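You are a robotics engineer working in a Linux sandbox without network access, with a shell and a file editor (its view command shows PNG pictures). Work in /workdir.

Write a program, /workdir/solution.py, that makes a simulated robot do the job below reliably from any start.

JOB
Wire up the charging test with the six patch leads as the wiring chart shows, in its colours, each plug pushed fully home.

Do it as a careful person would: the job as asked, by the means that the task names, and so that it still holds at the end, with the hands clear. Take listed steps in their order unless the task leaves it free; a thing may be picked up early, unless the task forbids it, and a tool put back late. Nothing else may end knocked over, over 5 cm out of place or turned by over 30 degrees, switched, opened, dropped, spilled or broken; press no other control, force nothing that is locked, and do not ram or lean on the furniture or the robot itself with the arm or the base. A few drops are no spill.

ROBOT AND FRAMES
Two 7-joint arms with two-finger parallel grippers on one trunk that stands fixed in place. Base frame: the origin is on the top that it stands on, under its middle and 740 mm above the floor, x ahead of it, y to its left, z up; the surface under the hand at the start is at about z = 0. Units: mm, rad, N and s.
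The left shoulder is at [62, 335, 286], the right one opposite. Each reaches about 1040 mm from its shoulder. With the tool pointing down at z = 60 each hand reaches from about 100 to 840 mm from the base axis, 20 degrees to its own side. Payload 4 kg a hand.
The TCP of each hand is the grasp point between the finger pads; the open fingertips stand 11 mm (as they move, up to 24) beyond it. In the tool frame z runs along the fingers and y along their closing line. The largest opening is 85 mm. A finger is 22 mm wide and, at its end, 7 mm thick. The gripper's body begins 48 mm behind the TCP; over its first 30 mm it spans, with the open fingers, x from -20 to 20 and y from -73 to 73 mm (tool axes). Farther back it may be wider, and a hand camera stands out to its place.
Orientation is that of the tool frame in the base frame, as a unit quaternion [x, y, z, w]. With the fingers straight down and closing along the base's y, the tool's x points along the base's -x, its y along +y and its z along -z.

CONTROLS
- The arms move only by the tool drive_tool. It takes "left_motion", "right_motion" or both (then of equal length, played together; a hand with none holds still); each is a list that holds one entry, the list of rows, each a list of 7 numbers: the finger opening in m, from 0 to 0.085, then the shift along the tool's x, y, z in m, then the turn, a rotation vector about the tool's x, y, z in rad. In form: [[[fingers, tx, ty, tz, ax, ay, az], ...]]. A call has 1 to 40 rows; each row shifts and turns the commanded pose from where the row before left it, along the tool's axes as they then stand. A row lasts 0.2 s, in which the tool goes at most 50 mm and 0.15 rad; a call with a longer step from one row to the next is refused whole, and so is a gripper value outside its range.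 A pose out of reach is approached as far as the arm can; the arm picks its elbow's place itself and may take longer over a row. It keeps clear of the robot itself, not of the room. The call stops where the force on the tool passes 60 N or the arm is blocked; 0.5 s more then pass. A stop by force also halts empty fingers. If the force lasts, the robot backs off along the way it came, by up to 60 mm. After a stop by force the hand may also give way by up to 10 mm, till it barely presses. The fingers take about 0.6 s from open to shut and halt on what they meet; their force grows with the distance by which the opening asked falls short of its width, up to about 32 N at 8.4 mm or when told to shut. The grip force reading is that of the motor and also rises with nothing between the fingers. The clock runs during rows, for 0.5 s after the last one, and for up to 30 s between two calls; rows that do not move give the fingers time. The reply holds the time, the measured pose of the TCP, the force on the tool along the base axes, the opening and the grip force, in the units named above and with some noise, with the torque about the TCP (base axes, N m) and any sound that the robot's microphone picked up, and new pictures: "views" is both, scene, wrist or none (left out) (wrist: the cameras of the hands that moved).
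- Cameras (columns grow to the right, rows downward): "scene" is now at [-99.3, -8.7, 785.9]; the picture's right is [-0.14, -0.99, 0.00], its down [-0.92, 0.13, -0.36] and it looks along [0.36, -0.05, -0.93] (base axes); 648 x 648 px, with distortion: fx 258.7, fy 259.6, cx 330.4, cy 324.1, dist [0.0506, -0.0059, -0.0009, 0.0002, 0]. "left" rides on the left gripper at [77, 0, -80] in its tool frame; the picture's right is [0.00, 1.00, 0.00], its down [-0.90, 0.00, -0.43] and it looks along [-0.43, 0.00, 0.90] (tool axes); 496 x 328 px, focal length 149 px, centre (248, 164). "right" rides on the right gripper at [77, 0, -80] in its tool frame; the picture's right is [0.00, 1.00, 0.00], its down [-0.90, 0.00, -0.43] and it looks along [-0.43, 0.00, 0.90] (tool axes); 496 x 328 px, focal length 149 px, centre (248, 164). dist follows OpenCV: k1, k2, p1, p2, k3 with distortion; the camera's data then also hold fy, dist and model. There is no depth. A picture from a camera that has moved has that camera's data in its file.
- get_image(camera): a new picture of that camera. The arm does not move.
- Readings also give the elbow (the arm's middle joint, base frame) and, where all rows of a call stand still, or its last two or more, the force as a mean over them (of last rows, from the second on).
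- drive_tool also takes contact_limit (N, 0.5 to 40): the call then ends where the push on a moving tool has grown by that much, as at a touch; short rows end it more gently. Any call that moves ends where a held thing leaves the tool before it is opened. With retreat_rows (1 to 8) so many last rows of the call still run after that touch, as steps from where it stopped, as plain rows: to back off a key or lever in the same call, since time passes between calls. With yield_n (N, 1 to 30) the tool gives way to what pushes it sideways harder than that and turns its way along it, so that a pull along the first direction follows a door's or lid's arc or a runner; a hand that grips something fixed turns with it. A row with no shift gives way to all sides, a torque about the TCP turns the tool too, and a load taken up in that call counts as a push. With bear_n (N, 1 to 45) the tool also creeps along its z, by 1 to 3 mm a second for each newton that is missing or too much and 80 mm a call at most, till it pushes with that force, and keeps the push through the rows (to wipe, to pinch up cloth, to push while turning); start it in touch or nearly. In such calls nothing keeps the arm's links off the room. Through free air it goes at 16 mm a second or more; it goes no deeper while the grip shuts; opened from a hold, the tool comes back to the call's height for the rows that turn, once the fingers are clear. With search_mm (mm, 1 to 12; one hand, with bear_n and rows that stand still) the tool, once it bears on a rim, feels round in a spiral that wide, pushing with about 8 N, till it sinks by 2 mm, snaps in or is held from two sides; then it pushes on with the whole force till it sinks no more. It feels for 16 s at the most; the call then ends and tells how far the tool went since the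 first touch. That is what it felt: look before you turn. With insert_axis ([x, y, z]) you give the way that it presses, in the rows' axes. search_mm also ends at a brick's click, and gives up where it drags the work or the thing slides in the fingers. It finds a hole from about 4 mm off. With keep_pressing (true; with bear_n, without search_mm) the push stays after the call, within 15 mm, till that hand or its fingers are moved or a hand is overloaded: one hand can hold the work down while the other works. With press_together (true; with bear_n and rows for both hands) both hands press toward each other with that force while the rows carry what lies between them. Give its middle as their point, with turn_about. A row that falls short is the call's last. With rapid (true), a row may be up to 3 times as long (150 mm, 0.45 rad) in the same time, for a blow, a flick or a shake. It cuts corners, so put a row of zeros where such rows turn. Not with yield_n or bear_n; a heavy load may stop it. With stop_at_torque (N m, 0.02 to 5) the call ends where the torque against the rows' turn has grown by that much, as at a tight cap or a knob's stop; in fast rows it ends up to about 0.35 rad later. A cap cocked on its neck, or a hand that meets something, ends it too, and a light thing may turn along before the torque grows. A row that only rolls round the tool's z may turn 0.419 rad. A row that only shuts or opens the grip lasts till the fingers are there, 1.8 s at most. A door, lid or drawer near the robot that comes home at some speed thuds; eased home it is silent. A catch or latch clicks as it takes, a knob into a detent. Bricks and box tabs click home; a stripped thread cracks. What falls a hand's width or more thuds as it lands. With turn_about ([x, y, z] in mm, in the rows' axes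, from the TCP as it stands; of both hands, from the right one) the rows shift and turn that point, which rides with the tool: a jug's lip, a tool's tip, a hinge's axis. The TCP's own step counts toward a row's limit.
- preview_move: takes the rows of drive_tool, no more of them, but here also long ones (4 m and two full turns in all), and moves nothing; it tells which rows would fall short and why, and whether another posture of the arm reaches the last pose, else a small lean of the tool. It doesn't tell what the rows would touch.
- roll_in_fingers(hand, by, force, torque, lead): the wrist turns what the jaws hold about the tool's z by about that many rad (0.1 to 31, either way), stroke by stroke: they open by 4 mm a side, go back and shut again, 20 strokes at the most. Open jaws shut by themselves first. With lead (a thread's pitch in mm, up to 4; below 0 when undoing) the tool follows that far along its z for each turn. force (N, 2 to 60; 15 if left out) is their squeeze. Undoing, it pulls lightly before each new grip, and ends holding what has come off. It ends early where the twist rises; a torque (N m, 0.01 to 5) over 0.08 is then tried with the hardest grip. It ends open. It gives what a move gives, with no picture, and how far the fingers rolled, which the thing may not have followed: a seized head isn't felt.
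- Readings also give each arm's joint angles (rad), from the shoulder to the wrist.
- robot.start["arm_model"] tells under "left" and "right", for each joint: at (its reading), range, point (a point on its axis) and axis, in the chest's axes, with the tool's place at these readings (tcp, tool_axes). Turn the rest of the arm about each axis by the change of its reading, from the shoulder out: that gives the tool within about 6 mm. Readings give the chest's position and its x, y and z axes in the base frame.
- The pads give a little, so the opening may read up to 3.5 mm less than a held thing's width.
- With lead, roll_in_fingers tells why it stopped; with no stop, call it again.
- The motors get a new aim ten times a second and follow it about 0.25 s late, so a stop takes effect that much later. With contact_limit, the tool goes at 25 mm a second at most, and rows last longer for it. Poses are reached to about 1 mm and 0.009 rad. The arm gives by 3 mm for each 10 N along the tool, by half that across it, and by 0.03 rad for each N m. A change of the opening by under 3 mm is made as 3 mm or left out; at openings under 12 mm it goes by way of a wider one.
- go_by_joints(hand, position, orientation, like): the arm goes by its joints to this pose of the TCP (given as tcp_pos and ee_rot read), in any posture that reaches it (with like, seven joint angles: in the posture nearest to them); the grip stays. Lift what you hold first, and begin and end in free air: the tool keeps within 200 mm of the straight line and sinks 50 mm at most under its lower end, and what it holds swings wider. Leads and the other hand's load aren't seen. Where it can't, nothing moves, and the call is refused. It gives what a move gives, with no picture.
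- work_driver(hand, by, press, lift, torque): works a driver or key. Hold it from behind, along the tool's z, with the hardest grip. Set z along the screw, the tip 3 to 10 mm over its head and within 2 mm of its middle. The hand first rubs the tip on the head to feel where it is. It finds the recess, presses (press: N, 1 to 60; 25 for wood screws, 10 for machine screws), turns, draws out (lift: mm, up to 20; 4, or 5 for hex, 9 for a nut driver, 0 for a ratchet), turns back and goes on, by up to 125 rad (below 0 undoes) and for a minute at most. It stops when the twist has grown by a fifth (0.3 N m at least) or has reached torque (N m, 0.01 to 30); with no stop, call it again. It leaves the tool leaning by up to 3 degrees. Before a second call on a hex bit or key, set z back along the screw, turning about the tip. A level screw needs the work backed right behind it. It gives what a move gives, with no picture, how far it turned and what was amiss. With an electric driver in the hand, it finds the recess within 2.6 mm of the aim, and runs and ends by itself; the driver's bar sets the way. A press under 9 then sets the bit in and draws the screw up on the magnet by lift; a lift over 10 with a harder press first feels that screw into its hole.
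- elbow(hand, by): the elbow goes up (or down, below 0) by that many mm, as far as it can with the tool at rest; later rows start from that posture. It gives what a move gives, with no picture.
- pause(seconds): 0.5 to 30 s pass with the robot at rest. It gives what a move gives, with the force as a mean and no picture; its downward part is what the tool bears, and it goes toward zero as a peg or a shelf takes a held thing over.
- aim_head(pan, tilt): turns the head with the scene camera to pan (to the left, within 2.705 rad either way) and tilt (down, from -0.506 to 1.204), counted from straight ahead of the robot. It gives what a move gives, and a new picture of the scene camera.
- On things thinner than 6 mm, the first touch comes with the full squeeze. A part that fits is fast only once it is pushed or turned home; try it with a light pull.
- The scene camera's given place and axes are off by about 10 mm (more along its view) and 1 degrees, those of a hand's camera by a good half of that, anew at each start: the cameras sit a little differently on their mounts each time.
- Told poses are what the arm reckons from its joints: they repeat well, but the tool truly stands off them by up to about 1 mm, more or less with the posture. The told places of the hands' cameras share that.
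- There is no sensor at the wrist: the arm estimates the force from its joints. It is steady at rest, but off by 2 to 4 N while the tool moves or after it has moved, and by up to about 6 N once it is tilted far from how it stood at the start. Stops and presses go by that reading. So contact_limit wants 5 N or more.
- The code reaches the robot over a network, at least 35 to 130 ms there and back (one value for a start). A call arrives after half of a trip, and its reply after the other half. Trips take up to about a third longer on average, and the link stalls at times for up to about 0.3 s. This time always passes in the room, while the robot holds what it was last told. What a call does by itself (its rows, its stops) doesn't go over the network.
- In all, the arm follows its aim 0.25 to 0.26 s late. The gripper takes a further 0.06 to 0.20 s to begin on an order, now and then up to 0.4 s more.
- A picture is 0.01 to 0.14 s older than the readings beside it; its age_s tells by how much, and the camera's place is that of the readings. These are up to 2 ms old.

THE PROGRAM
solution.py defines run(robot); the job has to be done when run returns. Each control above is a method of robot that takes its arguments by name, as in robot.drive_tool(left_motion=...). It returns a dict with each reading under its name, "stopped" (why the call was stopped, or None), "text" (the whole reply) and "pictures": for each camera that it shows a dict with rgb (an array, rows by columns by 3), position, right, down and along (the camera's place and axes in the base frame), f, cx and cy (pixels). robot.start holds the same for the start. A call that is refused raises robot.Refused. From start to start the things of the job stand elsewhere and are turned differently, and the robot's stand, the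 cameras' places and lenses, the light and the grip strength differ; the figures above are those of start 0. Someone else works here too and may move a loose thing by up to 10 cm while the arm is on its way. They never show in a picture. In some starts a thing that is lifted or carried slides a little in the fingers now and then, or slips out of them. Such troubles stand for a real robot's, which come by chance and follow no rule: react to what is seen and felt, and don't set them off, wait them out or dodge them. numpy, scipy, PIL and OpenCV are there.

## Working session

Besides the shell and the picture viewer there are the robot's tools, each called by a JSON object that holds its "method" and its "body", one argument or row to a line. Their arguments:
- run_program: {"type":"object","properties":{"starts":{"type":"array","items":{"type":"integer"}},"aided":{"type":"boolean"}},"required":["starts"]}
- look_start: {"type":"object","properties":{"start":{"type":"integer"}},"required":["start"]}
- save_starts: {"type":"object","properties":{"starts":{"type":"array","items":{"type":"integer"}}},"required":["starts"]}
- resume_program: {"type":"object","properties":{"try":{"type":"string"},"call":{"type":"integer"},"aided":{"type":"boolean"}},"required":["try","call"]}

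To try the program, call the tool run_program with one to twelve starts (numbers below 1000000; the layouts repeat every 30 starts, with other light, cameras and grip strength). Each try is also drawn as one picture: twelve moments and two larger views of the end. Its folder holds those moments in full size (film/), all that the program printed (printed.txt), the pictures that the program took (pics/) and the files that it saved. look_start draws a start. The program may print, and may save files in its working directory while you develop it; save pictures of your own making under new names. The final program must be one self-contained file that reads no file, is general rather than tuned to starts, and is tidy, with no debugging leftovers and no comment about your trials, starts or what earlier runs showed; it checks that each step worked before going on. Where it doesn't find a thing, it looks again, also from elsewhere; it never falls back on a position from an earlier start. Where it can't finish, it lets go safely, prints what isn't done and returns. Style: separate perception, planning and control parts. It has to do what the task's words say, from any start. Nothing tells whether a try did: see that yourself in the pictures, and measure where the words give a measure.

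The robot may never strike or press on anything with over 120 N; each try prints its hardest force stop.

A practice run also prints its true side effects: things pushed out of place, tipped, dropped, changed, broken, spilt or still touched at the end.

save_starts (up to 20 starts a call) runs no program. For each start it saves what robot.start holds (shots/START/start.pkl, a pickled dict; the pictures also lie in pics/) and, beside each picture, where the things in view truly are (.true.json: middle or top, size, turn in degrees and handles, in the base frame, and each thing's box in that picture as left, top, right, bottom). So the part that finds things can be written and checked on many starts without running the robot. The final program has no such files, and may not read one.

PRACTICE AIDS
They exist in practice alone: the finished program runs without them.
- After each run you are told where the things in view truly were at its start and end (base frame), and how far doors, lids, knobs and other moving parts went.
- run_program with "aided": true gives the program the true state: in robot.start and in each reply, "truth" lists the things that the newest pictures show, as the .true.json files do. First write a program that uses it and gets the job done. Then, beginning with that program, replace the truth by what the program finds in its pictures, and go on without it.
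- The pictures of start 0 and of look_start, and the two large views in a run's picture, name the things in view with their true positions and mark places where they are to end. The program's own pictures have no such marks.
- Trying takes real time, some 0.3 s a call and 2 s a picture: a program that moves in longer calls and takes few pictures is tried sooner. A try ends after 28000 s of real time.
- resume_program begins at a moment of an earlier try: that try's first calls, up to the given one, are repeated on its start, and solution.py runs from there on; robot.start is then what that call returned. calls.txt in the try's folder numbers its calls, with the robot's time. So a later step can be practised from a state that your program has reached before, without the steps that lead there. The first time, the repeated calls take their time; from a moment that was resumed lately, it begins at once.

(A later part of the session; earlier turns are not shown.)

```bash
cd /workdir && cat src/60_plan.py
```

```text
# ======================================================================================================
# Planning: grasps, places and the next step
# ======================================================================================================

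PAD_END, PAD_HALF_WIDTH = 24.0, 11.0
HANGING_HEIGHT = 245.0  # of the TCP, with a short lead's other plug clear of the bench
LANDING = (-45.0, 88.0, rad(38))  # where that plug comes to lie: along the held one, aside of it, turned outward
LOOP_REACH = 160.0  # how far from the panel the loop of a wired short lead reaches


class Grasp(namedtuple('Grasp', 'hand flip tilt station skew')):
    """The fingertips touch the bench beside a plug or cord, at station along it.

    flip puts the camera at the pin's side. Fingers that come down at a skew turn the thing as they shut.
    """

    def opening(self):
        return 40.0 if self.skew else 26.0

    def yaw(self, plug):
        return plug.yaw + np.pi * self.flip + self.skew

    def pose(self, plug):
        axes = tool_axes(self.yaw(plug), self.tilt)
        pad_end = plug.at(self.station) * [1, 1, 0] + PAD_HALF_WIDTH * abs(np.sin(self.tilt)) * UP
        return Pose(pad_end - PAD_END * axes[:, 2], axes)

    def ease(self, plug, panel, heights):
        pose, least = self.pose(plug), 1.0
        for height in heights:
            least = min(least, ease(self.hand, pose.shifted(height * UP), panel)) if least > 0 else least
        return least

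    def footprint(self, plug):
        """Points of the bench where the fingertips come down."""
        across = self.opening() / 2 + np.arange(-4, 7, 2)
        fingers = plug._replace(centre=plug.at(self.station), yaw=self.yaw(plug))
        return fingers.at(*np.meshgrid(np.arange(-12, 13, 2), np.r_[-across, across]))


def inserting_grasp(hand):
    """The grasp that keeps the fingers clear of the panel and the dials when the plug is home."""
    return Grasp(hand, 0, rad(22), -4.3, 0.0)


def carrying_grasps(skews):
    return [Grasp(hand, flip, rad(tilt), -3 + (-1) ** flip * tilt / 5.5, rad(skew))
            for hand, flip, tilt, skew in itertools.product(HANDS, (0, 1), (0, 12, -12, 24, -24, 36, -36), skews)]


def seated_pose(hand, panel, socket, roll=0.0):
    """The hand's pose with the plug home in the socket."""
    plug = Plug(None, panel.socket(socket, FRONT), panel.yaw, 0)
    level = inserting_grasp(hand).pose(plug).shifted((SOCKET_HEIGHT - BODY_RADIUS) * UP)
    spin = turn(roll * panel.inward)
    return Pose(plug.centre + spin @ (level.position - plug.centre), spin @ level.axes)


def inserting_roll(hand, panel, socket):
    """The least roll about the pin with which the hand reaches the socket at ease, and that ease."""
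    rated = []
    for roll in rad([0, 7, 14, 21]) * -SIDE[hand]:
        pose = seated_pose(hand, panel, socket, roll)
        reach = min(joint_margin(posture(hand, pose.shifted(-out * panel.inward), 0.3)) for out in (0, 70))
        rated.append((min(reach / 0.15, 1) - abs(roll), roll))
    comfort, roll = max(rated)
    return roll, comfort


def inserting_hands(panel, socket):
    comforts = {hand: inserting_roll(hand, panel, socket)[1] for hand in HANDS}
    return [hand for hand in HANDS if comforts[hand] >= min(max(comforts.values()), 0.7)]


def depth_in_strips(panel, points, links):
    """How deep each point lies in the strips of bench that these links cover once wired; below 0 outside."""
    u, out, _ = panel.local(points)
    depths = [np.minimum(np.minimum(u - SOCKETS[left], SOCKETS[right] - u) + 20, LOOP_REACH - out)
              for colour, left, right in links if colour != 'black']
    return np.max(depths, 0) if depths else np.full(u.shape, -np.inf)


def bights_of(lead):
    """Places to hold the lead's cord by, each with its distance along the lead from the first plug."""
    last = len(lead.cord) - 6 if lead.socket is None else min(len(lead.cord) - 6, 30)
    runs = [(index, lead.cord[index + 2] - lead.cord[index - 2]) for index in range(6, last, 6)]
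    return [(Bight(lead.colour, lead.cord[index], np.arctan2(run[1], run[0]), 1.0), index * CORD_STEP - TAIL) for index, run in runs]


Insert = namedtuple('Insert', 'cost lead handle grasp socket')
Lay = namedtuple('Lay', 'cost lead handle grasp place landing')  # landing: of the other plug of a lifted lead
Place = namedtuple('Place', 'cost place landing onward')  # onward: pairs of a plug as it will lie and its socket
NO_LAY = Lay(np.inf, *[None] * 5)


def cheapest(steps):
    return min(steps, key=lambda step: step.cost, default=NO_LAY)


def dearer(step, by):
    return step._replace(cost=step.cost + by)


class Layout:
    """Rates grasps and places with the leads as they lie now. Costs of a few units are harmless."""

    def __init__(self, ground, panel, leads, setbacks, working_hand):
        self.ground, self.panel, self.leads = ground, panel, leads
        self.setbacks, self.working_hand = setbacks, working_hand
        self.wired = [link for link in CHART if all(socket in panel.plugged for socket in link[1:])]
        self.taken = (cv2.GaussianBlur(ground.cover.max(2), (0, 0), 0.8) > 0.42).astype(np.float32)
        self.seats = {socket: {hand: seated_pose(hand, panel, socket) for hand in inserting_hands(panel, socket)}
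                      for socket in SOCKETS}

    def room_without(self, points):
        """The distance from each cell to the nearest thing, leaving out what lies along the points."""
        taken = (self.taken > 0) & ~self.ground.near(points, 10) | (self.ground.sharpness == 0) & ~self.ground.near(points, 25)
        for lead in self.leads:
            spine = lead.spine()
            taken |= self.ground.near(spine[cKDTree(points[:, :2]).query(spine[:, :2])[0] > 2], 3)
        return cv2.distanceTransform((~taken).astype(np.uint8), cv2.DIST_L2, 3)

    def shade(self, plugs, links, along=(TAIL, 0, TIP - 8)):
        """For each plug, the cost of lying in or close to the strips of these links."""
        depths = depth_in_strips(self.panel, np.array([plug.at(along) for plug in plugs]), links)
        return np.clip((depths.max(1) + 15) / 8, 0, 7)

    def tightness(self, room, plugs, margin):
        """For each plug, the cost of having less than this margin of free bench round its fingers' room."""
        spines = np.array([plug.at([TAIL - 30, TAIL, REAR, -6, 6, TIP - 8]) for plug in plugs])
        free = (self.ground.read(room, spines) + [22, 10, 0, 0, 0, 12]).min(1)
        return np.maximum(21 + margin - free, 0) / 8 + 3 * (free < 19) + self.shade(plugs, self.wired)

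    def buried(self, lead):
        """About how many other leads lie on top of this one."""
        spine, own = lead.spine(), cv2.dilate(self.ground.layer(lead.colour), np.ones((2, 2)))
        count = 0.0
        for other in self.leads:
            if other is not lead:
                touching = spine[cKDTree(other.spine()[:, :2]).query(spine[:, :2])[0] < 6]
                if len(touching):
                    around = touching[:, None] + 1.3 * np.array([[0, 0, 0], X_STEP, -X_STEP, Y_STEP, -Y_STEP])
                    count += 0.3 if self.ground.read(own, around).mean(1).min() > 0.35 else 1
        return count

    def crowding(self, grasp, plug):
        """How much lies where the fingers come down: 0 if nothing, 1 for about a cord."""
        return self.ground.read(self.taken, grasp.footprint(plug)).sum() / 10

    def grasp_cost(self, grasp, plug, heights):
        comfort = grasp.ease(plug, self.panel, heights)
        if comfort <= 0:
            return np.inf
        failed = sum(1.5 + 3 * (grasp == tried) for centre, tried in self.setbacks if np.linalg.norm(centre - plug.centre) < 12)
        return 2 * (1 - comfort) + failed + 0.4 * (grasp.hand != self.working_hand)

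    def inserting(self, plug, socket):
        """The cost and the grasp for taking the plug straight to the socket."""
        rated = []
        for hand, seat in self.seats[socket].items():
            grasp = inserting_grasp(hand)
            rated.append((self.grasp_cost(grasp, plug, (0, 50)) + 0.15 * yaw_change(hand, grasp.pose(plug), seat) ** 2, grasp))
        return min(rated)

    def carrying(self, handle, heights):
        """The grasps that can lift the plug or cord to these heights, each with its cost, the best first."""
        rated = []
        for skews in ((0,), (-35, 35)):
            if not rated or rated[0][0] > 2.5:
                costs = [(self.grasp_cost(grasp, handle, heights), grasp) for grasp in carrying_grasps(skews)]
                rated += [(cost + 0.6 * abs(grasp.tilt) + 2 * abs(grasp.skew) + 1.5 * self.crowding(grasp, handle), grasp)
                          for cost, grasp in costs if cost < np.inf]
                rated.sort()
        return rated

    def dragged(self, first, second, socket):
        """The second plug as it is likely to lie once the first one is in the socket."""
        length = CORD_LENGTH[first.colour]
        share = np.clip((100 - np.linalg.norm(first.at(TAIL) - second.at(TAIL))) / 70, 0.2, 1) * (length < 300)
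        shift = share * (self.panel.socket(socket, FRONT) - first.centre)
        pull = self.panel.socket(socket, STANDS_OUT) - second.at(TAIL) - shift
        shift += unit(pull) * max(np.linalg.norm(pull) - (length - 70), 0)
        return second._replace(centre=second.centre + shift * [1, 1, 0])

    def pair_cost(self, first, second, socket, other):
        """The cost of what happens to the second plug while the first one goes into the socket."""
        after = self.dragged(first, second, socket)
        body = after.at([REAR, FRONT])
        cost = np.linalg.norm(after.centre - second.centre) / 40 + self.shade([after], self.wired)[0]
        cost += max(70 - self.panel.local(after.centre)[1], 0) / 8
        cost += max(55 - gap_between(body, self.panel.socket(socket, np.arange(10, 100, 20))), 0) / 8
        cost += max(28 - gap_between(body, np.linspace(first.at(TAIL), self.panel.socket(socket, STANDS_OUT + 20), 12)), 0) / 8
        if first.colour != 'black':
            on_the_left = np.cross(heading(second.yaw), first.centre - second.centre)[2] > 0
            cost += 1.5 * (on_the_left != (SOCKETS[socket] < SOCKETS[other])) + wrap(first.yaw - self.panel.yaw) ** 2
        return cost


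class Planner:
    """Chooses the next step: it inserts a plug, or lays a lead ready for that or out of another's way."""

    def __init__(self, layout, lays):
        self.layout, self.panel, self.lays = layout, layout.panel, lays
        still_open = [link for link in CHART if link not in layout.wired]
        self.open = sorted(still_open, key=lambda link: not any(socket in self.panel.plugged for socket in link[1:]))

    def places(self, colour, low, high):
        """Plugs lying in front of the sockets from u = low to high, and farther off, each with a cost for its place."""
        rated = [(Plug(colour, self.panel.at(u, out, BODY_RADIUS), self.panel.yaw + swing, 1.0), 0.7 * abs(swing) + abs(out - 90) / 150)
                 for u, out, swing in itertools.product(np.arange(low - 180, high + 141, 20), (75, 95, 120, 150, 185, 220),
                                                        rad([0, 25, -25, 55, -55, 90, -90]))]
        return [plug for plug, _ in rated], np.array([cost for _, cost in rated])

    def best_lay(self, lead, handle, places, heights):
        """The cheapest Lay that takes the handle to one of the places."""
        best, grasps = NO_LAY, self.layout.carrying(handle, heights)
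        for cost, place, landing, onward in sorted(places, key=lambda entry: entry.cost) if grasps else ():
            if cost + grasps[0][0] >= best.cost:
                break
            cost += sum(min(self.layout.inserting(plug, socket)[0], 4) for plug, socket in onward)
            for grasp_cost, grasp in grasps:
                if cost + grasp_cost >= best.cost:
                    break
                comfort = grasp._replace(skew=0.0).ease(place, self.panel, heights)
                if comfort > 0:
                    best = cheapest([best, Lay(cost + grasp_cost + 1.5 * (1 - comfort), lead, handle, grasp, place, landing)])
        return best

    def staging(self, lead, link, keep_clear=()):
        """Lifts the whole lead and lays it down ready for the link, outside the strips of the links keep_clear."""
        layout, sockets = self.layout, link[1:]
        room = layout.room_without(lead.spine())
        helds, costs = self.places(lead.colour, *(SOCKETS[socket] for socket in sockets))
        options = []
        for plug, toward in zip(lead.plugs, (lead.cord[-1], lead.cord[0])):
            side = 1 if np.cross(heading(plug.yaw), toward - plug.centre)[2] > 0 else -1
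            landings = [held._replace(centre=held.at(LANDING[0], side * LANDING[1]), yaw=held.yaw + side * LANDING[2]) for held in helds]
            totals = costs + layout.tightness(room, helds, 5) + layout.tightness(room, landings, 20)
            totals += sum(2 * layout.shade(plugs, keep_clear, (-130, -80, TAIL, TIP)) for plugs in (helds, landings))
            places = []
            for index in np.argsort(totals)[:250]:
                held, landing = helds[index], landings[index]
                cost, order = min((layout.pair_cost(held, landing, *order), order) for order in (sockets, sockets[::-1]))
                places.append(Place(totals[index] + min(cost, 8) * (0.3 if keep_clear else 1), held, landing,
                                    () if keep_clear else tuple(zip((held, landing), order))))
            options.append(self.best_lay(lead, plug, places, (0, 50, HANGING_HEIGHT - 25)))
        return cheapest(options)

    def shifting(self, lead, plug, socket, anchor):
        """Lays one plug ready for the socket while its cord's other end stays at anchor."""
        plugs, costs = self.places(plug.colour, SOCKETS[socket], SOCKETS[socket])
        costs += self.layout.tightness(self.layout.room_without(plug.spine()), plugs, 6)
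        slack = CORD_LENGTH[plug.colour] - 80
        places = [Place(cost + max(np.linalg.norm(place.at(TAIL) - anchor) - slack, 0) / 8
                        + np.linalg.norm(place.centre - self.panel.socket(socket)) / 200, place, None, ((place, socket),))
                  for cost, place in zip(costs, plugs) if np.linalg.norm(place.centre - plug.centre) > 25]
        return self.best_lay(lead, plug, places, (0, 70))

    def displaced(self, handle):
        """The handle at other places round about, turned as it is."""
        return [handle._replace(centre=handle.centre + distance * heading(direction))
                for distance, direction in itertools.product((50, 80, 115, 150, 190, 230), rad(np.arange(0, 360, 20)))]

    def freeing(self, lead):
        """Draws the cord over the bench so that its first plug comes to lie in the open."""
        layout, plug = self.layout, lead.plugs[0]
        room, options = layout.room_without(lead.spine()), []
        for bight, run in bights_of(lead):
            targets = self.displaced(bight)
            pulls = [target.centre - plug.centre for target in targets]
            trailing = [plug._replace(centre=plug.centre + unit(pull) * max(np.linalg.norm(pull) - run, 0),
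                                      yaw=np.arctan2(-pull[1], -pull[0])) for pull in pulls]
            centres = np.array([after.centre for after in trailing])
            costs = layout.tightness(room, trailing, 10) + layout.shade(targets, layout.wired) + layout.shade([bight], layout.wired)
            costs += np.maximum(110 - fixture_gap(self.panel, centres), 0) / 15 + 8 * (np.linalg.norm(centres - plug.centre, axis=1) < 30)
            if lead.socket:
                reach = np.linalg.norm([target.centre - self.panel.socket(lead.socket, STANDS_OUT) for target in targets], axis=1)
                costs += np.where(reach > CORD_LENGTH[lead.colour] - run + 10, np.inf, 0)
            options.append(self.best_lay(lead, bight, [Place(cost + np.linalg.norm(pull) / 300, target, None, ())
                                                       for cost, pull, target in zip(costs, pulls, targets) if cost < np.inf], (0, 40)))
        return cheapest(options)

    def drawing_out(self, lead, link):
        """Takes the long lead where it lies deepest in the link's strip and draws that part out of all strips."""
        layout = self.layout
        room, options = layout.room_without(lead.spine()), []
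        handles = [*lead.plugs, *(bight for bight, _ in bights_of(lead))]
        depths = np.array([depth_in_strips(self.panel, handle.spine(), [link]).max() for handle in handles])
        for index in np.flatnonzero(depths > -15):
            targets = self.displaced(handles[index])
            centres = np.array([target.centre for target in targets])
            costs = np.maximum(depth_in_strips(self.panel, centres, CHART) + 95, 0) / 15 + layout.tightness(room, targets, 10) / 3
            costs += np.linalg.norm(centres - handles[index].centre, axis=1) / 150 + (depths.max() - depths[index]) / 25
            costs += self.panel.local(handles[index].centre)[1] / 100 + layout.shade([handles[index]], layout.wired)
            options.append(self.best_lay(lead, handles[index], [Place(cost, target, None, ()) for cost, target in zip(costs, targets)], (0, 70)))
        return cheapest(options)

    def or_freeing(self, lead, lay, base):
        """The lay, or else a pull at the cord where that is easier; both get dearer the more the lead was moved."""
        if lay.cost > 9:
            turned = lead._replace(plugs=lead.plugs[::-1], cord=lead.cord[::-1])
            lay = cheapest([lay] + [dearer(self.freeing(end), 8) for end in (lead, turned)[:len(lead.plugs)]])
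        return dearer(lay, base + 1.5 * self.lays[lead.colour])

    def inserting(self, lead, plug, socket):
        cost, grasp = self.layout.inserting(plug, socket)
        return Insert(cost + 5 * self.layout.crowding(grasp, plug), lead, plug, grasp, socket)

    def finishing(self, lead, socket):
        """The best step for a lead that has one plug in."""
        direct = self.inserting(lead, lead.plugs[0], socket)
        if direct.cost < 3:
            return direct
        shift = self.shifting(lead, lead.plugs[0], socket, self.panel.socket(lead.socket, STANDS_OUT))
        return cheapest([direct, self.or_freeing(lead, shift, 2.5)])

    def beginning(self, lead, link):
        """The best step toward wiring the link with this loose lead."""
        layout, steps, lays = self.layout, [], []
        for (first, *others), (socket, other) in itertools.product((lead.plugs, lead.plugs[::-1]), (link[1:], link[:0:-1])):
            cost = 10.0
            for second in others:
                after = layout.dragged(first, second, socket)
                cost = layout.pair_cost(first, second, socket, other) + min(layout.inserting(after, other)[0], 4)
            steps.append(dearer(self.inserting(lead, first, socket), cost))
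            if lead.colour == 'black' and steps[-1].cost - cost > 3:
                lays.append(dearer(self.shifting(lead, first, socket, lead.plugs[-1].at(TAIL)), cost))
        if lead.colour != 'black' and cheapest(steps).cost > 3:
            lays.append(self.staging(lead, link))
        return cheapest(steps + [self.or_freeing(lead, cheapest(lays), 2.5)] if lays else steps)

    def clearing(self, lead, link):
        """The best step that takes a lead out of the link's strip."""
        if lead.colour == 'black':
            return dearer(self.drawing_out(lead, link), 1.5 * self.lays['black'])
        own_link = next((later for later in self.open[1:] if later[0] == lead.colour), link)
        return self.or_freeing(lead, self.staging(lead, own_link, [link]), 0)

    def next_step(self):
        """The best step toward the next link; no other lead is to lie under that link once it is wired."""
        link, leads = self.open[0], self.layout.leads
        own = [lead for lead in leads if lead.colour == link[0]]
        for socket, other in (link[1:], link[:0:-1]):
            if other in self.panel.plugged:
                return cheapest(self.finishing(lead, socket) for lead in own if lead.socket == other)
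        own = [lead for lead in own if lead.socket is None]
        in_strip = [lead for lead in leads if depth_in_strips(self.panel, lead.spine(), [link]).max() > 0]
        options = [(lead, self.beginning, 20 * sum(other is not lead for other in in_strip)) for lead in own]
        options += [(lead, self.clearing, 3 + 5 * ([other.colour for other in in_strip].count(link[0]) == 1 and lead.colour == link[0]))
                    for lead in in_strip if any(other is not lead for other in own)]
        best = NO_LAY
        for lead, plan, extra in sorted(options, key=lambda option: option[2]):
            if extra < best.cost:
                best = cheapest([best, dearer(plan(lead, link), extra + 4 * self.layout.buried(lead))])
        return best
```

```bash
cd /workdir && cat src/85_act.py src/90_job.py dev/log.py dev/hooks.py build.sh exp.sh dev/expbase.py dev/e1.py maps.py pics.py show.py replan.py ed.py
```

```text
# ======================================================================================================
# Control: handling a lead
# ======================================================================================================

# Where the socket is felt for, in this order (sideways, upward). A plug tips more easily than it shifts.
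PROBES = ((0, 0), (0, 1.8), (0, -1.8), (1.6, 0.8), (-1.6, 0.8), (0, 3.6), (1.6, -1), (-1.6, -1), (0, -3.6),
          (1.4, 2.8), (-1.4, 2.8), (0, 5.4), (1.4, -2.8), (-1.4, -2.8))
# The leans (pitch, swing) with which a pin that jams is tried.
LEANS = rad([(0, 0), (4, 0), (-4, 0), (8, 0), (0, 3), (0, -3)])


class Held(namedtuple('Held', 'centre axis')):
    """A plug in the fingers, in the tool's frame."""

    def tip(self):
        return self.centre + TIP * self.axis


def find_again(bench, hand, handle, yaw):
    """The plug, or the place on a cord, as a close look shows it now."""
    view = bench.look(hand, handle.centre, CLOSE_HEIGHT, yaw)
    if view is None:
        raise Trouble(f'the {handle.colour} lead cannot be looked at')
    ground = Ground([*(handle.centre[:2] - 90), BODY_RADIUS], (180, 180))
    ground.add(view, hand.pose, bench.panel)
    if isinstance(handle, Bight):
        across = np.arange(-8, 9)
        cover = ground.read(ground.layer(handle.colour), handle.at(*np.meshgrid(np.arange(-6, 7, 2), across))).mean(1)
        if cover.max() > 0.25:
            return handle._replace(centre=handle.at(0, across[cover.argmax()]))
    else:
        for seen in find_plugs(ground, handle.colour):
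            if np.linalg.norm(seen.centre - handle.centre) < 9 and abs(wrap(seen.yaw - handle.yaw)) < 0.35:
                return measure_plug(view, ground, seen)
    raise Trouble(f'the {handle.colour} lead is no longer where it was')


def touch_down(hand, pose):
    """Lowers the hand gently onto the bench near the pose; how far above the pose it stopped."""
    for _ in range(2):
        hand.drive([pose.shifted(-4 * UP)], step=1.0, contact_limit=6)
        if hand.pose.position[2] < pose.position[2] + 1.2:
            break
        hand.drive([hand.aim.shifted(2 * UP)])
    return hand.pose.position[2] - pose.position[2]


def check_hold(hand, handle):
    if not handle.READS[0] < hand.width < handle.READS[1]:
        raise Trouble(f'the {hand.name} hand does not hold the {handle.colour} lead (opening {hand.width} mm)')


def pick(bench, hand, handle, grasp, tolerance):
    """Takes a plug or cord from the bench; the fingers may come to rest on something tolerance high."""
    handle = find_again(bench, hand, handle, grasp.yaw(handle))
    pose = grasp.pose(handle)
    hand.grip(grasp.opening())
    bench.travel(hand, pose.shifted(45 * UP))
    hand.move([pose.shifted(16 * UP)], step=15)
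    if touch_down(hand, pose) > tolerance:
        raise Trouble(f'something lies in the way of the fingers at the {handle.colour} lead')
    hand.grip(SHUT, picture=True)
    check_hold(hand, handle)
    resting = at_height(hand.pose, max(hand.pose.position[2] - 1, pose.position[2]))
    return Held(resting.to_tool(handle.centre) * [1, 0, 1], heading(handle.yaw) @ pose.axes)


def tether_of(panel, lead):
    """The socket that the lead hangs from, and how far from it the hand can take its other plug."""
    return (panel.socket(lead.socket, STANDS_OUT), CORD_LENGTH[lead.colour] - 10) if lead.socket else None


def carry(bench, hand, step, goal, lowest):
    bench.travel(hand, goal, lowest, step=25, tether=tether_of(bench.panel, step.lead))
    check_hold(hand, step.handle)


def set_down(hand, pose):
    """Lays what the hand holds on the bench from just above the pose and draws the hand up."""
    hand.move([pose.shifted(8 * UP)], step=12)
    touch_down(hand, pose)
    hand.drive([hand.aim.shifted(UP)])
    hand.grip(OPEN)
    hand.move([hand.aim.shifted(45 * UP)], step=20)


def lay(bench, step):
    """Moves a plug or a part of a cord to its place; with a landing, the whole lead goes there through the air."""
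    hand, ground = bench.take(step.grasp.hand), bench.ground
    pick(bench, hand, step.handle, step.grasp, tolerance=2 if isinstance(step.handle, Bight) else 5)
    pose = step.grasp._replace(skew=0.0).pose(step.place)
    ground.forget(step.place.centre, 70)
    if step.landing:
        ground.forget(step.landing.at([0, -100]), 80)
        hand.move([at_height(hand.aim, HANGING_HEIGHT)], step=18)
        over = at_height(pose.shifted(26 * unit(step.landing.at(-LANDING[0]) - step.place.centre)), HANGING_HEIGHT)
        carry(bench, hand, step, over, HANGING_HEIGHT)
        hand.drive([], rest=8, picture=True)
        hand.move([at_height(over, 150), pose.shifted(50 * UP)], step=12)
    else:
        ground.forget(np.linspace(step.handle.centre, step.place.centre, 12), 90)
        low = isinstance(step.handle, Bight) and step.lead.colour != 'black'
        carry(bench, hand, step, pose.shifted(30 * UP), 0 if low else CLEAR_HEIGHT)
    set_down(hand, pose)


class Insertion:
    """Brings a held plug into a socket by feel."""

    def __init__(self, hand, panel, socket, held):
        self.hand, self.panel, self.held = hand, panel, held
        self.mouth = panel.socket(socket)
        self.roll = inserting_roll(hand.name, panel, socket)[0]

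    def pose(self, depth, offset=(0, 0), pitch=0.0, swing=0.0):
        """The hand's pose with the pin's tip so deep in the socket, offset sideways and upward, and pitched up."""
        tilt = np.arctan2(self.held.axis[2], -self.held.axis[0])
        axes = turn(swing * UP + pitch * self.panel.along) @ tool_axes(self.panel.yaw, tilt, self.roll)
        tip = self.mouth + depth * self.panel.inward + offset[0] * self.panel.along + offset[1] * UP
        return Pose(tip - axes @ self.held.tip(), axes)

    def tip(self):
        """The tip's depth and its offset by the hand's readings."""
        away = self.hand.pose.to_base(self.held.tip()) - self.mouth
        return away @ self.panel.inward, np.array([away @ self.panel.along, away[2]])

    def feel_length(self):
        """Touches the panel beside the socket to learn how far the pin truly stands out of the fingers."""
        self.hand.move([self.pose(-12, (5.5, 0))], step=12, picture=True)
        self.hand.drive([self.pose(14, (5.5, 0))], step=1.0, contact_limit=6)
        depth = self.tip()[0]
        note('   face', depth)
        if not -7 < depth < 4:
            raise Trouble('the plug has shifted in the fingers, or something lies before the socket')
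        self.held = self.held._replace(centre=self.held.centre - depth / (self.held.axis @ (self.panel.inward @ self.hand.pose.axes)) * self.held.axis)
        self.hand.drive([self.pose(-4, (5.5, 0))], step=4)

    def probe(self, offset, pitch):
        """Lines the tip up and advances it lightly; True if it has gone into the socket."""
        self.hand.move([self.pose(-3.5, offset, pitch)], step=4)
        for depth, least in ((3, 1.2), (6.5, 3)):
            self.hand.drive([self.pose(depth, offset, pitch)], step=1.5, rest=1)
            note('   probe', np.round(offset, 1), depth, *self.tip(), self.hand.force)
            if self.tip()[0] < least:
                self.hand.drive([self.pose(-3.5, offset, pitch)], step=4)
                return False
        return True

    def push(self, force):
        """Pushes up to this force, giving way sideways; True if the plug is home then."""
        heard = len(self.hand.sounds)
        self.hand.drive([self.hand.aim.shifted(58 * self.panel.inward)], step=1.0, contact_limit=force, yield_n=2)
        note('   push', force, *self.tip(), self.hand.sounds[heard:], self.hand.width)
        return 'snap' in self.hand.sounds[heard:]

    def seat(self, pitch):
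        """Pushes a pin that has entered all the way home; False if it jams."""
        offset = self.tip()[1]
        for more_pitch, swing in LEANS:
            self.hand.drive([self.pose(min(self.tip()[0], 5), offset, pitch + more_pitch, swing)], step=2)
            for force in (18, 28, 42):
                if self.push(force):
                    return True
                if not 10 < self.tip()[0] < PIN_LENGTH + 3:
                    break
            if self.tip()[0] > PIN_LENGTH - 2:
                break
        return False

    def back_out(self):
        self.hand.drive([self.hand.pose.shifted(-(self.tip()[0] + 30) * self.panel.inward)], step=3)

    def run(self):
        try:
            self.feel_length()
            for offset in PROBES:
                pitch = np.sign(offset[1]) * max(abs(offset[1]) - 1, 0) / 22
                if self.probe(offset, pitch):
                    if self.seat(pitch):
                        return
                    raise Trouble('the plug did not go home')
            raise Trouble('the pin did not find the socket')
        except Trouble:
            self.back_out()
            raise


def leave_plug(hand):
    hand.grip(AJAR)
    hand.move([hand.aim.shifted(-45 * hand.aim.axes[:, 2])], step=12)


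def insert(bench, step):
    """Takes a plug from the bench and pushes it home in its socket, or else lays it back."""
    hand, panel = bench.take(step.grasp.hand), bench.panel
    held = pick(bench, hand, step.handle, step.grasp, tolerance=2)
    bench.ground.forget(np.linspace(step.handle.at(TAIL), panel.socket(step.socket, 90), 12), 100)
    insertion = Insertion(hand, panel, step.socket, held)
    try:
        carry(bench, hand, step, insertion.pose(-45).shifted(20 * UP), CLEAR_HEIGHT)
        insertion.run()
    except Trouble:
        check_hold(hand, step.handle)
        carry(bench, hand, step, step.grasp.pose(step.handle).shifted(30 * UP), CLEAR_HEIGHT)
        set_down(hand, step.grasp.pose(step.handle))
        raise
    panel.plugged[step.socket] = step.handle.colour
    leave_plug(hand)

# ======================================================================================================
# The job
# ======================================================================================================

MOST_STEPS = 60


def let_go(bench):
    """Brings the working hand back to an empty state above the bench."""
    for hand in bench.hands.values():
        if hand.parked:
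            continue
        if hand.opening == SHUT and hand.width > 2 and hand.pose.position[2] > 35:
            away = max(80 - bench.panel.local(hand.pose.position)[1], 0)
            hand.drive([hand.aim.shifted(-away * bench.panel.inward)], step=10, contact_limit=20)
            hand.drive([at_height(hand.aim, 15)], step=5, contact_limit=6)
        hand.grip(max(hand.opening, OPEN))
        hand.drive([at_height(hand.aim, max(hand.aim.position[2], CLEAR_HEIGHT + 30))], step=15, contact_limit=25)


def next_step(bench, setbacks, lays):
    """Looks over the bench, anew if something is missing, and plans the next step."""
    for last_try in (False, False, True):
        bench.survey()
        leads, complete = bench.leads()
        working = min(HANDS, key=lambda name: bench.hands[name].parked)
        if complete or bench.ground.fresh or last_try:
            step = Planner(Layout(bench.ground, bench.panel, leads, setbacks, working), lays).next_step()
            if step.cost < np.inf:
                return step
        bench.ground.forget()
    raise Trouble('there is no way to go on')


def wire(bench):
    setbacks, lays = [], Counter()
    for _ in range(MOST_STEPS):
        if len(bench.panel.plugged) == 2 * len(CHART):
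            return
        step = next_step(bench, setbacks, lays)
        try:
            if isinstance(step, Insert):
                insert(bench, step)
                lays.clear()
            else:
                lays[step.lead.colour] += 1
                lay(bench, step)
        except Trouble as trouble:
            print(f'Trying again: {trouble}.')
            setbacks.append((step.handle.centre, step.grasp))
            let_go(bench)
            bench.ground.forget(step.lead.spine(), 110)
        bench.ground.forget(step.lead.spine(), 45)


def run(robot):
    bench = Bench(robot)
    try:
        bench.prepare()
        wire(bench)
    except Trouble as trouble:
        print(f'Stopped: {trouble}.')
        let_go(bench)
    plugged = bench.panel.plugged if bench.panel else {}
    for colour, *sockets in CHART:
        for socket in sockets:
            if socket not in plugged:
                print(f'Not done: the {colour} plug for {socket}.')

import pickle,time
np.set_printoptions(precision=2,suppress=True,linewidth=200)
class Logged:
    def __init__(s,r):
        s._r=r; s.start=r.start; s.Refused=r.Refused; s.log=[]; s.n=0; s.t=0
    def __getattr__(s,k):
        f=getattr(s._r,k)
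        def g(**a):
            s.n+=1
            try: r=f(**a)
            except s.Refused as e:
                note('   REFUSED',k,e); raise
            s.t=r.get('time_s',s.t)
            if k=='preview_move':
                if 'fall short' in r['text']: note('   PREVIEW',r['text'][:300])
            else: s.log.append((s.n,k,{x:y for x,y in a.items() if 'motion' not in x},[x[:-7] for x in a if 'motion' in x],r))
            if r.get('stopped') and 'as much as was asked' not in r['stopped']: note('   STOP',r['stopped'])
            return r
        return g

_R=None; _F=None; _N=[0]; _DATA=[]
def note(*a):
    print('[%d %.0f]'%(_R.n,_R.t),*[round(float(x),2) if isinstance(x,(float,np.floating)) else x for x in a],file=_F,flush=True)
PAL=np.array([[255,40,40],[255,230,0],[60,120,255],[255,255,255]],np.float32)
def _draw(g,leads,step):
    im=np.clip(g.cover@PAL+(g.sharpness>0)[...,None]*np.array([30,30,30])+(g.sharpness>.3)[...,None]*15,0,255).astype('u1')
    px=lambda p:np.round((np.asarray(p)-g.corner)[...,1::-1]).astype(np.int32)
    box=lambda p,c:cv2.polylines(im,[px(p.at([REAR,FRONT,TIP,FRONT,REAR],[9,9,0,-9,-9]))],True,c,1)
    for l in leads:
        for p in l.plugs: box(p,(0,255,0))
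        cv2.polylines(im,[px(l.cord[::2])+[0,4]],False,(0,160,0),1)
    if step.handle:
        cv2.circle(im,tuple(px(step.handle.centre).tolist()),22,(255,0,255))
        if isinstance(step,Lay):
            box(step.place,(255,0,255))
            if step.landing: box(step.landing,(0,255,255))
    return np.ascontiguousarray(im[::-1,::-1,::-1])
def _pl(p,panel): return '' if p is None else '%s%s(%.0f,%.0f,%.0f)'%(p.colour,'~'*isinstance(p,Bight),*panel.local(p.centre)[:2],np.degrees(p.yaw))
def _st(s,panel):
    if s.handle is None: return 'NONE'
    g=s.grasp;return '%s %.1f %s %s/%d/%.0f/%.0f -> %s'%(type(s).__name__,s.cost,_pl(s.handle,panel),g.hand,g.flip,np.degrees(g.tilt),np.degrees(g.skew),s.socket if isinstance(s,Insert) else _pl(s.place,panel)+' '+_pl(s.landing,panel))
_steps=Planner.next_step
def _s(self):
    t=time.time();r=_steps(self);_N[0]+=1;L=self.layout
    note('PLAN',_N[0],'%.1fs'%(time.time()-t),sum(len(l.plugs) for l in L.leads)+len(self.panel.plugged),_st(r,self.panel))
    cv2.imwrite('map%02d.png'%_N[0],_draw(L.ground,L.leads,r))
    pickle.dump((L.ground.corner,(L.ground.cover*255).astype('u1'),(L.ground.sharpness*200).clip(0,255).astype('u1'),self.panel.values,dict(self.panel.plugged),[(c,tuple(g) if g else None) for c,g in L.setbacks],L.working_hand,dict(self.lays)),gzip.open('plan%02d.pkl.gz'%_N[0],'wb',1))
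    return r
Planner.next_step=_s
import gzip
_init=Bench.__init__
def _i(self,r):
    global _B; _B=self; _init(self,r)
Bench.__init__=_i
_tinit=Trouble.__init__
def _t(self,*a): _tinit(self,*a); note('TROUBLE',*a)
Trouble.__init__=_t
_pick=pick
def pick(bench,hand,plug,grasp,tolerance):
    h=_pick(bench,hand,plug,grasp,tolerance); _DATA.append(('pick',_R.n,hand.name,tuple(h)))
    note('   held',hand.width,'dz %.1f'%(hand.pose.position[2]-grasp.pose(plug).position[2]));return h
_run=run
def run(robot):
    global _R,_F
    _R=Logged(robot);_F=open('notes.txt','w')
    try: _run(_R)
    finally:
        note('END',len(_B.panel.plugged))
        pickle.dump(dict(log=[(n,k,a,h,{x:y for x,y in r.items()}) for n,k,a,h,r in _R.log],data=_DATA,panel=_B.panel.values,mounts={n:h.mount for n,h in _B.hands.items()}),open('log.pkl','wb'))
cd /workdir; cat src/[0-9]*.py dev/log.py dev/hooks.py > solution.py; python3 -m py_compile solution.py; date
cd /workdir; cat src/[0-9]*.py dev/log.py dev/expbase.py dev/$1.py > solution.py; python3 -m py_compile solution.py
def note(*a): print(*[round(float(x),2) if isinstance(x,(float,np.floating)) else x for x in a])
def revive(robot,d,call):
    L=pickle.load(open(f'/workdir/runs/{d}/log.pkl','rb'))
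    b=Bench(robot); b.panel=Panel(*L['panel'])
    for n,h in b.hands.items():
        h.mount=L['mounts'][n]; h.parked=h.pose.position[2]>600
        if h.width<14: h.opening=SHUT
    p=[x for x in L['data'] if x[1]<=call]
    return b,(b.hands[p[-1][2]] if p else None),(Held(*p[-1][3]) if p else None)
def state(ins,tag):
    h=ins.hand
    note(tag,'tip',*ins.tip(),'aim-pose',h.aim.position-h.pose.position,'rot',np.degrees(h.pose.axes@turn_between(h.pose.axes,h.aim.axes)),'F',h.force,np.array(h.reply[h.name+'_wrist_torque']),[w for w in('snap','pop') if w in h.reply['text']],(h.reply['stopped'] or '')[:30])
def run(robot):
    b,h,held=revive(robot,'015_start0',65)
    ins=Insertion(h,b.panel,'charger +',held)
    off=ins.tip()[1]
    def pull():
        h.aim=h.pose
        h.drive([h.aim.shifted(-25*b.panel.inward)],step=2,contact_limit=30); state(ins,'pull')
        h.drive([ins.pose(5,off)],step=3,rest=2); state(ins,'back')
    h.drive([ins.pose(40,off)],step=1.5,contact_limit=24,yield_n=2); state(ins,'yield'); print(h.reply['text'][:500])
    pull()
    h.drive([],rest=10,bear_n=24,insert_axis=(b.panel.inward@h.aim.axes).tolist()); state(ins,'bear'); print(h.reply['text'][:500])
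import sys,glob,cv2,numpy as np
d=sys.argv[1]; ns=[int(x) for x in sys.argv[2:]]
fs=sorted(glob.glob(f'runs/{d}/map*.png'))
if ns: fs=[f'runs/{d}/map%02d.png'%n for n in ns]
ims=[]
for f in fs:
    im=cv2.imread(f)[50:480,90:1000].copy(); cv2.putText(im,f[-9:-4],(5,18),0,.6,(0,255,0),1); ims.append(cv2.copyMakeBorder(im,0,2,0,2,0,value=(90,90,90)))
c=2 if len(ims)>2 else 1
while len(ims)%c: ims.append(ims[0]*0)
a=np.vstack([np.hstack(ims[i:i+c]) for i in range(0,len(ims),c)])
if a.shape[1]>1600: a=cv2.resize(a,None,fx=1600/a.shape[1],fy=1600/a.shape[1],interpolation=cv2.INTER_AREA)
cv2.imwrite('view/a.png',a)
from lib import *
d=sys.argv[1]; L=pickle.load(open(f'runs/{d}/log.pkl','rb'))
P=[(n,h,p['rgb']) for n,k,a,hh,r in L['log'] for h,p in r.get('pictures',{}).items()]
ims=[]
for x in sys.argv[2:]:
    lo,hi=(map(int,x.split('-')) if '-' in x else (int(x),int(x)))
    ims+=[label((255*(im/255.)**0.8).astype('u1'),f'{n} {h}') for n,h,im in P if lo<=n<=hi]
sheet(ims,3,'/workdir/view/b.png')
import sys,pickle,numpy as np
from scipy.spatial.transform import Rotation as R
np.set_printoptions(precision=1,suppress=True,linewidth=200)
L=pickle.load(open(f'runs/{sys.argv[1]}/log.pkl','rb'))
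rs=[tuple(map(int,x.split('-'))) for x in sys.argv[2:]]
for n,k,a,h,r in L['log']:
    if any(lo<=n<=hi for lo,hi in rs):
        h=h[0] if h else a.get('hand')
        if not h: print(n,k,a); continue
        A=R.from_quat(r[h+'_ee_rot']).as_matrix()
        side=A[:,1]; yaw=np.arctan2(-side[0],side[1]); ah=np.array([np.cos(yaw),np.sin(yaw),0])
        print(n,h[0],{x:y for x,y in a.items() if x!='views'},np.array(r[h+'_tcp_pos']),np.degrees([yaw,np.arctan2(ah@A[:,2],-ah@A[:,0]),np.arcsin(side[2])]),'F',np.array(r[h+'_ft_force']),'T',np.round(r[h+'_wrist_torque'],2).tolist(),r[h+'_gripper_width'],[w for w in('snap','pop','thud','click') if w in r['text']],(r['stopped'] or '')[:25])
from lib import *
import gzip
exec(open('/workdir/dev/hooks.py').read().split('_steps=Planner')[0])
def restore(d,n):
    x=pickle.load(gzip.open(f'/workdir/runs/{d}/plan%02d.pkl.gz'%n))
    g=Ground(x[0],x[2].shape); g.cover=x[1].astype('f4')/255; g.sharpness=x[2].astype('f4')/200
    b=Bench.__new__(Bench); b.ground=g; b.panel=Panel(*x[3]); b.panel.plugged=x[4]
    return b,[(c,Grasp(*t)) for c,t in x[5] if t and len(t)==5],x[6],Counter(x[7] if len(x)>7 else {})
if __name__=='__main__':
    ims=[]
    for a in sys.argv[1:]:
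        d,n=a.split(':'); b,sb,w,lays=restore(d,int(n)); t=time.time(); leads,ok=b.leads(); t1=time.time()
        s=Planner(Layout(b.ground,b.panel,leads,sb,w),lays).next_step()
        print(a,ok,'%.1f+%.1fs'%(t1-t,time.time()-t1),_st(s,b.panel))
        ims.append(label(_draw(b.ground,leads,s)[50:480,90:1000],a))
    sheet([cv2.resize(i,None,fx=.85,fy=.85,interpolation=cv2.INTER_AREA) for i in ims],2,bgr=True)
def sub(f,a,b,cnt=1):
    f='/workdir/src/'+f if '/' not in f else f
    s=open(f).read(); assert a in s,(f,a); open(f,'w').write(s.replace(a,b,cnt))
def between(f,a,b,new):
    f='/workdir/src/'+f if '/' not in f else f
    s=open(f).read(); i=s.index(a); j=s.index(b,i+1) if b else len(s); open(f,'w').write(s[:i]+new+s[j:])
```

{"method": "run_program", "body": {
  "starts": [0,3,17,26]
}}

```text
start 0: the program ran to its end; ended at 1358 s after 736 calls; force stops 0; side effects: none; picture: runs/018_start0/film.png
truly, at the start (base frame, mm): red patch lead middle [150.0, 208.0, 3.0]; red banana plug middle [113.0, 125.0, 6.0], turned 8.0 degrees; red banana plug middle [157.0, 117.0, 6.0], turned 156.0 degrees; red patch lead middle [314.0, 248.0, 3.0]; red banana plug middle [258.0, 177.0, 6.0], turned -7.0 degrees; red banana plug middle [298.0, 159.0, 6.0], turned 141.0 degrees; red patch lead middle [329.0, -221.0, 3.0]; red banana plug middle [319.0, -130.0, 6.0], turned 33.0 degrees; red banana plug middle [362.0, -136.0, 6.0], turned 142.0 degrees; black patch lead middle [64.0, -157.0, 2.0]; black banana plug middle [133.0, -4.0, 6.0], turned -25.0 degrees; black banana plug middle [170.0, -27.0, 6.0], turned -26.0 degrees; yellow patch lead middle [326.0, -430.0, 3.0]; yellow banana plug middle [339.0, -340.0, 6.0], turned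 134.0 degrees; yellow banana plug middle [380.0, -357.0, 6.0], turned 12.0 degrees; blue patch lead middle [217.0, -407.0, 3.0]
truly, at the end (base frame, mm): red patch lead middle [322.0, 128.0, 35.0]; red banana plug middle [406.0, 81.0, 50.0], turned -91.0 degrees; red banana plug middle [406.0, 171.0, 50.0], turned -91.0 degrees; red patch lead middle [320.0, 8.0, 38.0]; red banana plug middle [406.0, -23.0, 50.0], turned -94.0 degrees; red banana plug middle [406.0, 41.0, 50.0], turned 91.0 degrees; red patch lead middle [320.0, -96.0, 37.0]; red banana plug middle [406.0, -52.0, 50.0], turned -88.0 degrees; red banana plug middle [406.0, -141.0, 50.0], turned 91.0 degrees; black patch lead middle [282.0, 19.0, 21.0]; black banana plug middle [406.0, 215.0, 50.0], turned -87.0 degrees; black banana plug middle [406.0, -177.0, 50.0], turned 88.0 degrees; yellow patch lead middle [353.0, -301.0, 47.0]; yellow banana plug middle [406.0, -249.0, 50.0], turned 85.0 degrees; yellow banana plug middle [406.0, -367.0, 50.0], turned 91.0 degrees; blue patch lead middle [337.0, -280.0, 32.0]
Trying again: the left hand has no way to [ 330. -362.   90.].
Trying again: the yellow lead is no longer where it was.
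Trying again: the left hand did not get to [ 259. -387.   56.]: stopped in row 10 (left hand): the arm was blocked; the commanded pose is now the measured one.
Trying again: the yellow lead is no longer where it was.
Trying again: something lies in the way of the fingers at the yellow lead.
Trying again: the left hand does not hold the yellow lead (opening 4.0 mm).
Trying again: something lies in the way of the fingers at the yellow lead.
Trying again: something lies in the way of the fingers at the yellow lead.
Trying again: something lies in the way of the fingers at the yellow lead.

start 3: the program ran to its end; ended at 996 s after 525 calls; force stops 0; side effects: none; picture: runs/018_start3/film.png
truly, at the start (base frame, mm): red patch lead middle [69.0, 224.0, 3.0]; red banana plug middle [101.0, 139.0, 6.0], turned 52.0 degrees; red banana plug middle [137.0, 164.0, 6.0], turned -160.0 degrees; red patch lead middle [246.0, 204.0, 3.0]; red banana plug middle [265.0, 115.0, 6.0], turned 43.0 degrees; red banana plug middle [304.0, 134.0, 6.0], turned -169.0 degrees; red patch lead middle [327.0, -201.0, 3.0]; red banana plug middle [260.0, -140.0, 6.0], turned 44.0 degrees; red banana plug middle [296.0, -114.0, 6.0], turned 63.0 degrees; black patch lead middle [78.0, -162.0, 2.0]; black banana plug middle [158.0, -14.0, 6.0], turned -29.0 degrees; black banana plug middle [194.0, -40.0, 6.0], turned -30.0 degrees; yellow patch lead middle [230.0, -406.0, 3.0]; yellow banana plug middle [244.0, -316.0, 6.0], turned 135.0 degrees; yellow banana plug middle [284.0, -333.0, 6.0], turned 25.0 degrees; blue patch lead middle [204.0, -508.0, 3.0]
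truly, at the end (base frame, mm): red patch lead middle [69.0, 224.0, 3.0]; red banana plug middle [101.0, 139.0, 6.0], turned 52.0 degrees; red banana plug middle [137.0, 164.0, 6.0], turned -160.0 degrees; red patch lead middle [246.0, 204.0, 3.0]; red banana plug middle [265.0, 115.0, 6.0], turned 43.0 degrees; red banana plug middle [304.0, 134.0, 6.0], turned -169.0 degrees; red patch lead middle [251.0, -236.0, 15.0]; red banana plug middle [356.0, -191.0, 50.0], turned -91.0 degrees; red banana plug middle [285.0, -339.0, 6.0], turned 46.0 degrees; black patch lead middle [78.0, -162.0, 2.0]; black banana plug middle [158.0, -14.0, 6.0], turned -29.0 degrees; black banana plug middle [194.0, -40.0, 6.0], turned -30.0 degrees; yellow patch lead middle [281.0, -360.0, 28.0]; yellow banana plug middle [356.0, -299.0, 50.0], turned 133.0 degrees; yellow banana plug middle [356.0, -417.0, 50.0], turned 86.0 degrees; blue patch lead middle [293.0, -326.0, 29.0]
Trying again: something lies in the way of the fingers at the blue lead.
Trying again: the left hand does not hold the red lead (opening 5.9 mm).
Stopped: there is no way to go on.
Not done: the red plug for ammeter COM.
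Not done: the red plug for switch OUT.
Not done: the red plug for ammeter A.
Not done: the red plug for charger +.
Not done: the red plug for switch IN.
Not done: the black plug for charger -.
Not done: the black plug for bank -.

start 17: the program ran to its end; ended at 1345 s after 747 calls; force stops 12, the hardest at 82 N; side effects: none; picture: runs/018_start17/film.png
truly, at the start (base frame, mm): red patch lead middle [237.0, 413.0, 3.0]; red banana plug middle [204.0, 328.0, 6.0], turned 10.0 degrees; red banana plug middle [247.0, 323.0, 6.0], turned 158.0 degrees; red patch lead middle [324.0, 349.0, 3.0]; red banana plug middle [293.0, 264.0, 6.0], turned 11.0 degrees; red banana plug middle [336.0, 259.0, 6.0], turned 160.0 degrees; red patch lead middle [352.0, -38.0, 4.0]; red banana plug middle [308.0, 41.0, 6.0], turned -164.0 degrees; red banana plug middle [343.0, 51.0, 6.0], turned -163.0 degrees; black patch lead middle [284.0, 61.0, 2.0]; black banana plug middle [191.0, 200.0, 6.0], turned 36.0 degrees; black banana plug middle [231.0, 221.0, 6.0], turned 36.0 degrees; yellow patch lead middle [380.0, -234.0, 3.0]; yellow banana plug middle [352.0, -147.0, 6.0], turned 161.0 degrees; yellow banana plug middle [396.0, -144.0, 6.0], turned 42.0 degrees; blue patch lead middle [197.0, -371.0, 3.0]
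truly, at the end (base frame, mm): red patch lead middle [321.0, 222.0, 39.0]; red banana plug middle [406.0, 181.0, 50.0], turned 90.0 degrees; red banana plug middle [406.0, 271.0, 50.0], turned 91.0 degrees; red patch lead middle [320.0, 104.0, 38.0]; red banana plug middle [406.0, 77.0, 50.0], turned 90.0 degrees; red banana plug middle [406.0, 141.0, 50.0], turned 90.0 degrees; red patch lead middle [322.0, 1.0, 62.0]; red banana plug middle [400.0, 48.0, 50.0], turned 91.0 degrees; red banana plug middle [406.0, -41.0, 50.0], turned 90.0 degrees; black patch lead middle [282.0, 119.0, 21.0]; black banana plug middle [406.0, 315.0, 50.0], turned 96.0 degrees; black banana plug middle [406.0, -77.0, 50.0], turned 88.0 degrees; yellow patch lead middle [324.0, -202.0, 38.0]; yellow banana plug middle [406.0, -267.0, 50.0], turned 90.0 degrees; blue patch lead middle [337.0, -190.0, 31.0]; blue banana plug middle [406.0, -238.0, 50.0], turned -91.0 degrees
Trying again: the left hand did not get to [265. -92.  32.]: None.
Trying again: the left hand did not get to [265. -92.  32.]: None.
Trying again: something lies in the way of the fingers at the blue lead.
Trying again: the right hand did not get to [183. 195.  54.]: stopped in row 10 (right hand): the arm was blocked; the commanded pose is now the measured one.
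Trying again: the red lead is no longer where it was.
Trying again: the black lead is no longer where it was.
Trying again: the black lead is no longer where it was.
Trying again: the black lead is no longer where it was.

start 26: the program crashed; ended at 1441 s after 779 calls; force stops 1, the hardest at 79 N; side effects: rig red3 lead a is still touched; picture: runs/018_start26/film.png
truly, at the start (base frame, mm): red patch lead middle [126.0, 225.0, 3.0]; red banana plug middle [109.0, 136.0, 6.0], turned 21.0 degrees; red banana plug middle [153.0, 139.0, 6.0], turned 169.0 degrees; red patch lead middle [311.0, 263.0, 3.0]; red banana plug middle [293.0, 174.0, 6.0], turned 20.0 degrees; red banana plug middle [337.0, 176.0, 6.0], turned 168.0 degrees; red patch lead middle [363.0, -195.0, 5.0]; red banana plug middle [293.0, -134.0, 6.0], turned 10.0 degrees; red banana plug middle [328.0, -114.0, 6.0], turned 34.0 degrees; black patch lead middle [368.0, -120.0, 3.0]; black banana plug middle [345.0, 50.0, 6.0], turned 0.0 degrees; black banana plug middle [390.0, 44.0, 6.0], turned 3.0 degrees; yellow patch lead middle [406.0, -444.0, 3.0]; yellow banana plug middle [340.0, -382.0, 6.0], turned -170.0 degrees; yellow banana plug middle [377.0, -358.0, 6.0], turned 67.0 degrees; blue patch lead middle [240.0, -377.0, 3.0]
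truly, at the end (base frame, mm): red patch lead middle [382.0, -121.0, 85.0]; red banana plug middle [406.0, -141.0, 50.0], turned 90.0 degrees; red banana plug middle [406.0, -52.0, 50.0], turned -89.0 degrees; red patch lead middle [331.0, 29.0, 78.0]; red banana plug middle [406.0, -23.0, 50.0], turned 82.0 degrees; red banana plug middle [406.0, 41.0, 50.0], turned 89.0 degrees; red patch lead middle [290.0, 140.0, 23.0]; red banana plug middle [403.0, 171.0, 51.0], turned 87.0 degrees; red banana plug middle [269.0, 22.0, 6.0], turned 10.0 degrees; black patch lead middle [239.0, -78.0, 6.0]; black banana plug middle [212.0, -238.0, 6.0], turned -174.0 degrees; black banana plug middle [184.0, -206.0, 8.0], turned -160.0 degrees; yellow patch lead middle [325.0, -310.0, 32.0]; yellow banana plug middle [406.0, -249.0, 50.0], turned 83.0 degrees; yellow banana plug middle [406.0, -367.0, 50.0], turned 90.0 degrees; blue patch lead middle [334.0, -280.0, 33.0]
he black lead.
Trying again: the left hand did not get to [268.  27. 245.]: stopped in row 2 (left hand): the held thing left the tool; the commanded pose is now the measured one.
Trying again: something lies in the way of the fingers at the black lead.
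Trying again: the left hand did not get to [ 320. -141.   54.]: stopped in row 17 (left hand): the held thing left the tool; the commanded pose is now the measured one.
Trying again: the red lead is no longer where it was.
Trying again: the left hand does not hold the red lead (opening 3.6 mm).
Trying again: the left hand did not get to [328.  43. 245.]: stopped in row 11 (left hand): the force on the tool passed its limit at 79 N (the readings are from after the stop); the commanded pose is now the measured one.
Traceback (most recent call last):
  File "solution.py", line 1736, in run
    try: _run(_R)
         ~~~~^^^^
  File "solution.py", line 1661, in run
    wire(bench)
    ~~~~^^^^^^^
  File "solution.py", line 1644, in wire
    insert(bench, step)
    ~~~~~~^^^^^^^^^^^^^
  File "solution.py", line 1593, in insert
    insertion.run()
    ~~~~~~~~~~~~~^^
  File "solution.py", line 1571, in run
    if self.seat(pitch):
       ~~~~~~~~~^^^^^^^
  File "solution.py", line 1554, in seat
    if self.push(force):
       ~~~~~~~~~^^^^^^^
  File "solution.py", line 1544, in push
    self.hand.drive([self.hand.aim.shifted(58 * self.panel.inward)], step=1.0, contact_limit=force, yield_n=2)
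    ~~~~~~~~~~~~~~~^^^^^^^^^^^^^^^^^^^^^^^^^^^^^^^^^^^^^^^^^^^^^^^^^^^^^^^^^^^^^^^^^^^^^^^^^^^^^^^^^^^^^^^^^^^
  File "solution.py", line 1178, in drive
    self.note(self.robot.drive_tool(**{f'{self.name}_motion': [self.rows(now)]}, **options,
              ~~~~~~~~~~~~~~~~~~~~~^^^^^^^^^^^^^^^^^^^^^^^^^^^^^^^^^^^^^^^^^^^^^^^^^^^^^^^^
  File "solution.py", line 1680, in g
    try: r=f(**a)
           ~^^^^^
Refused: 42 is not a number from 0.5 to 40
```

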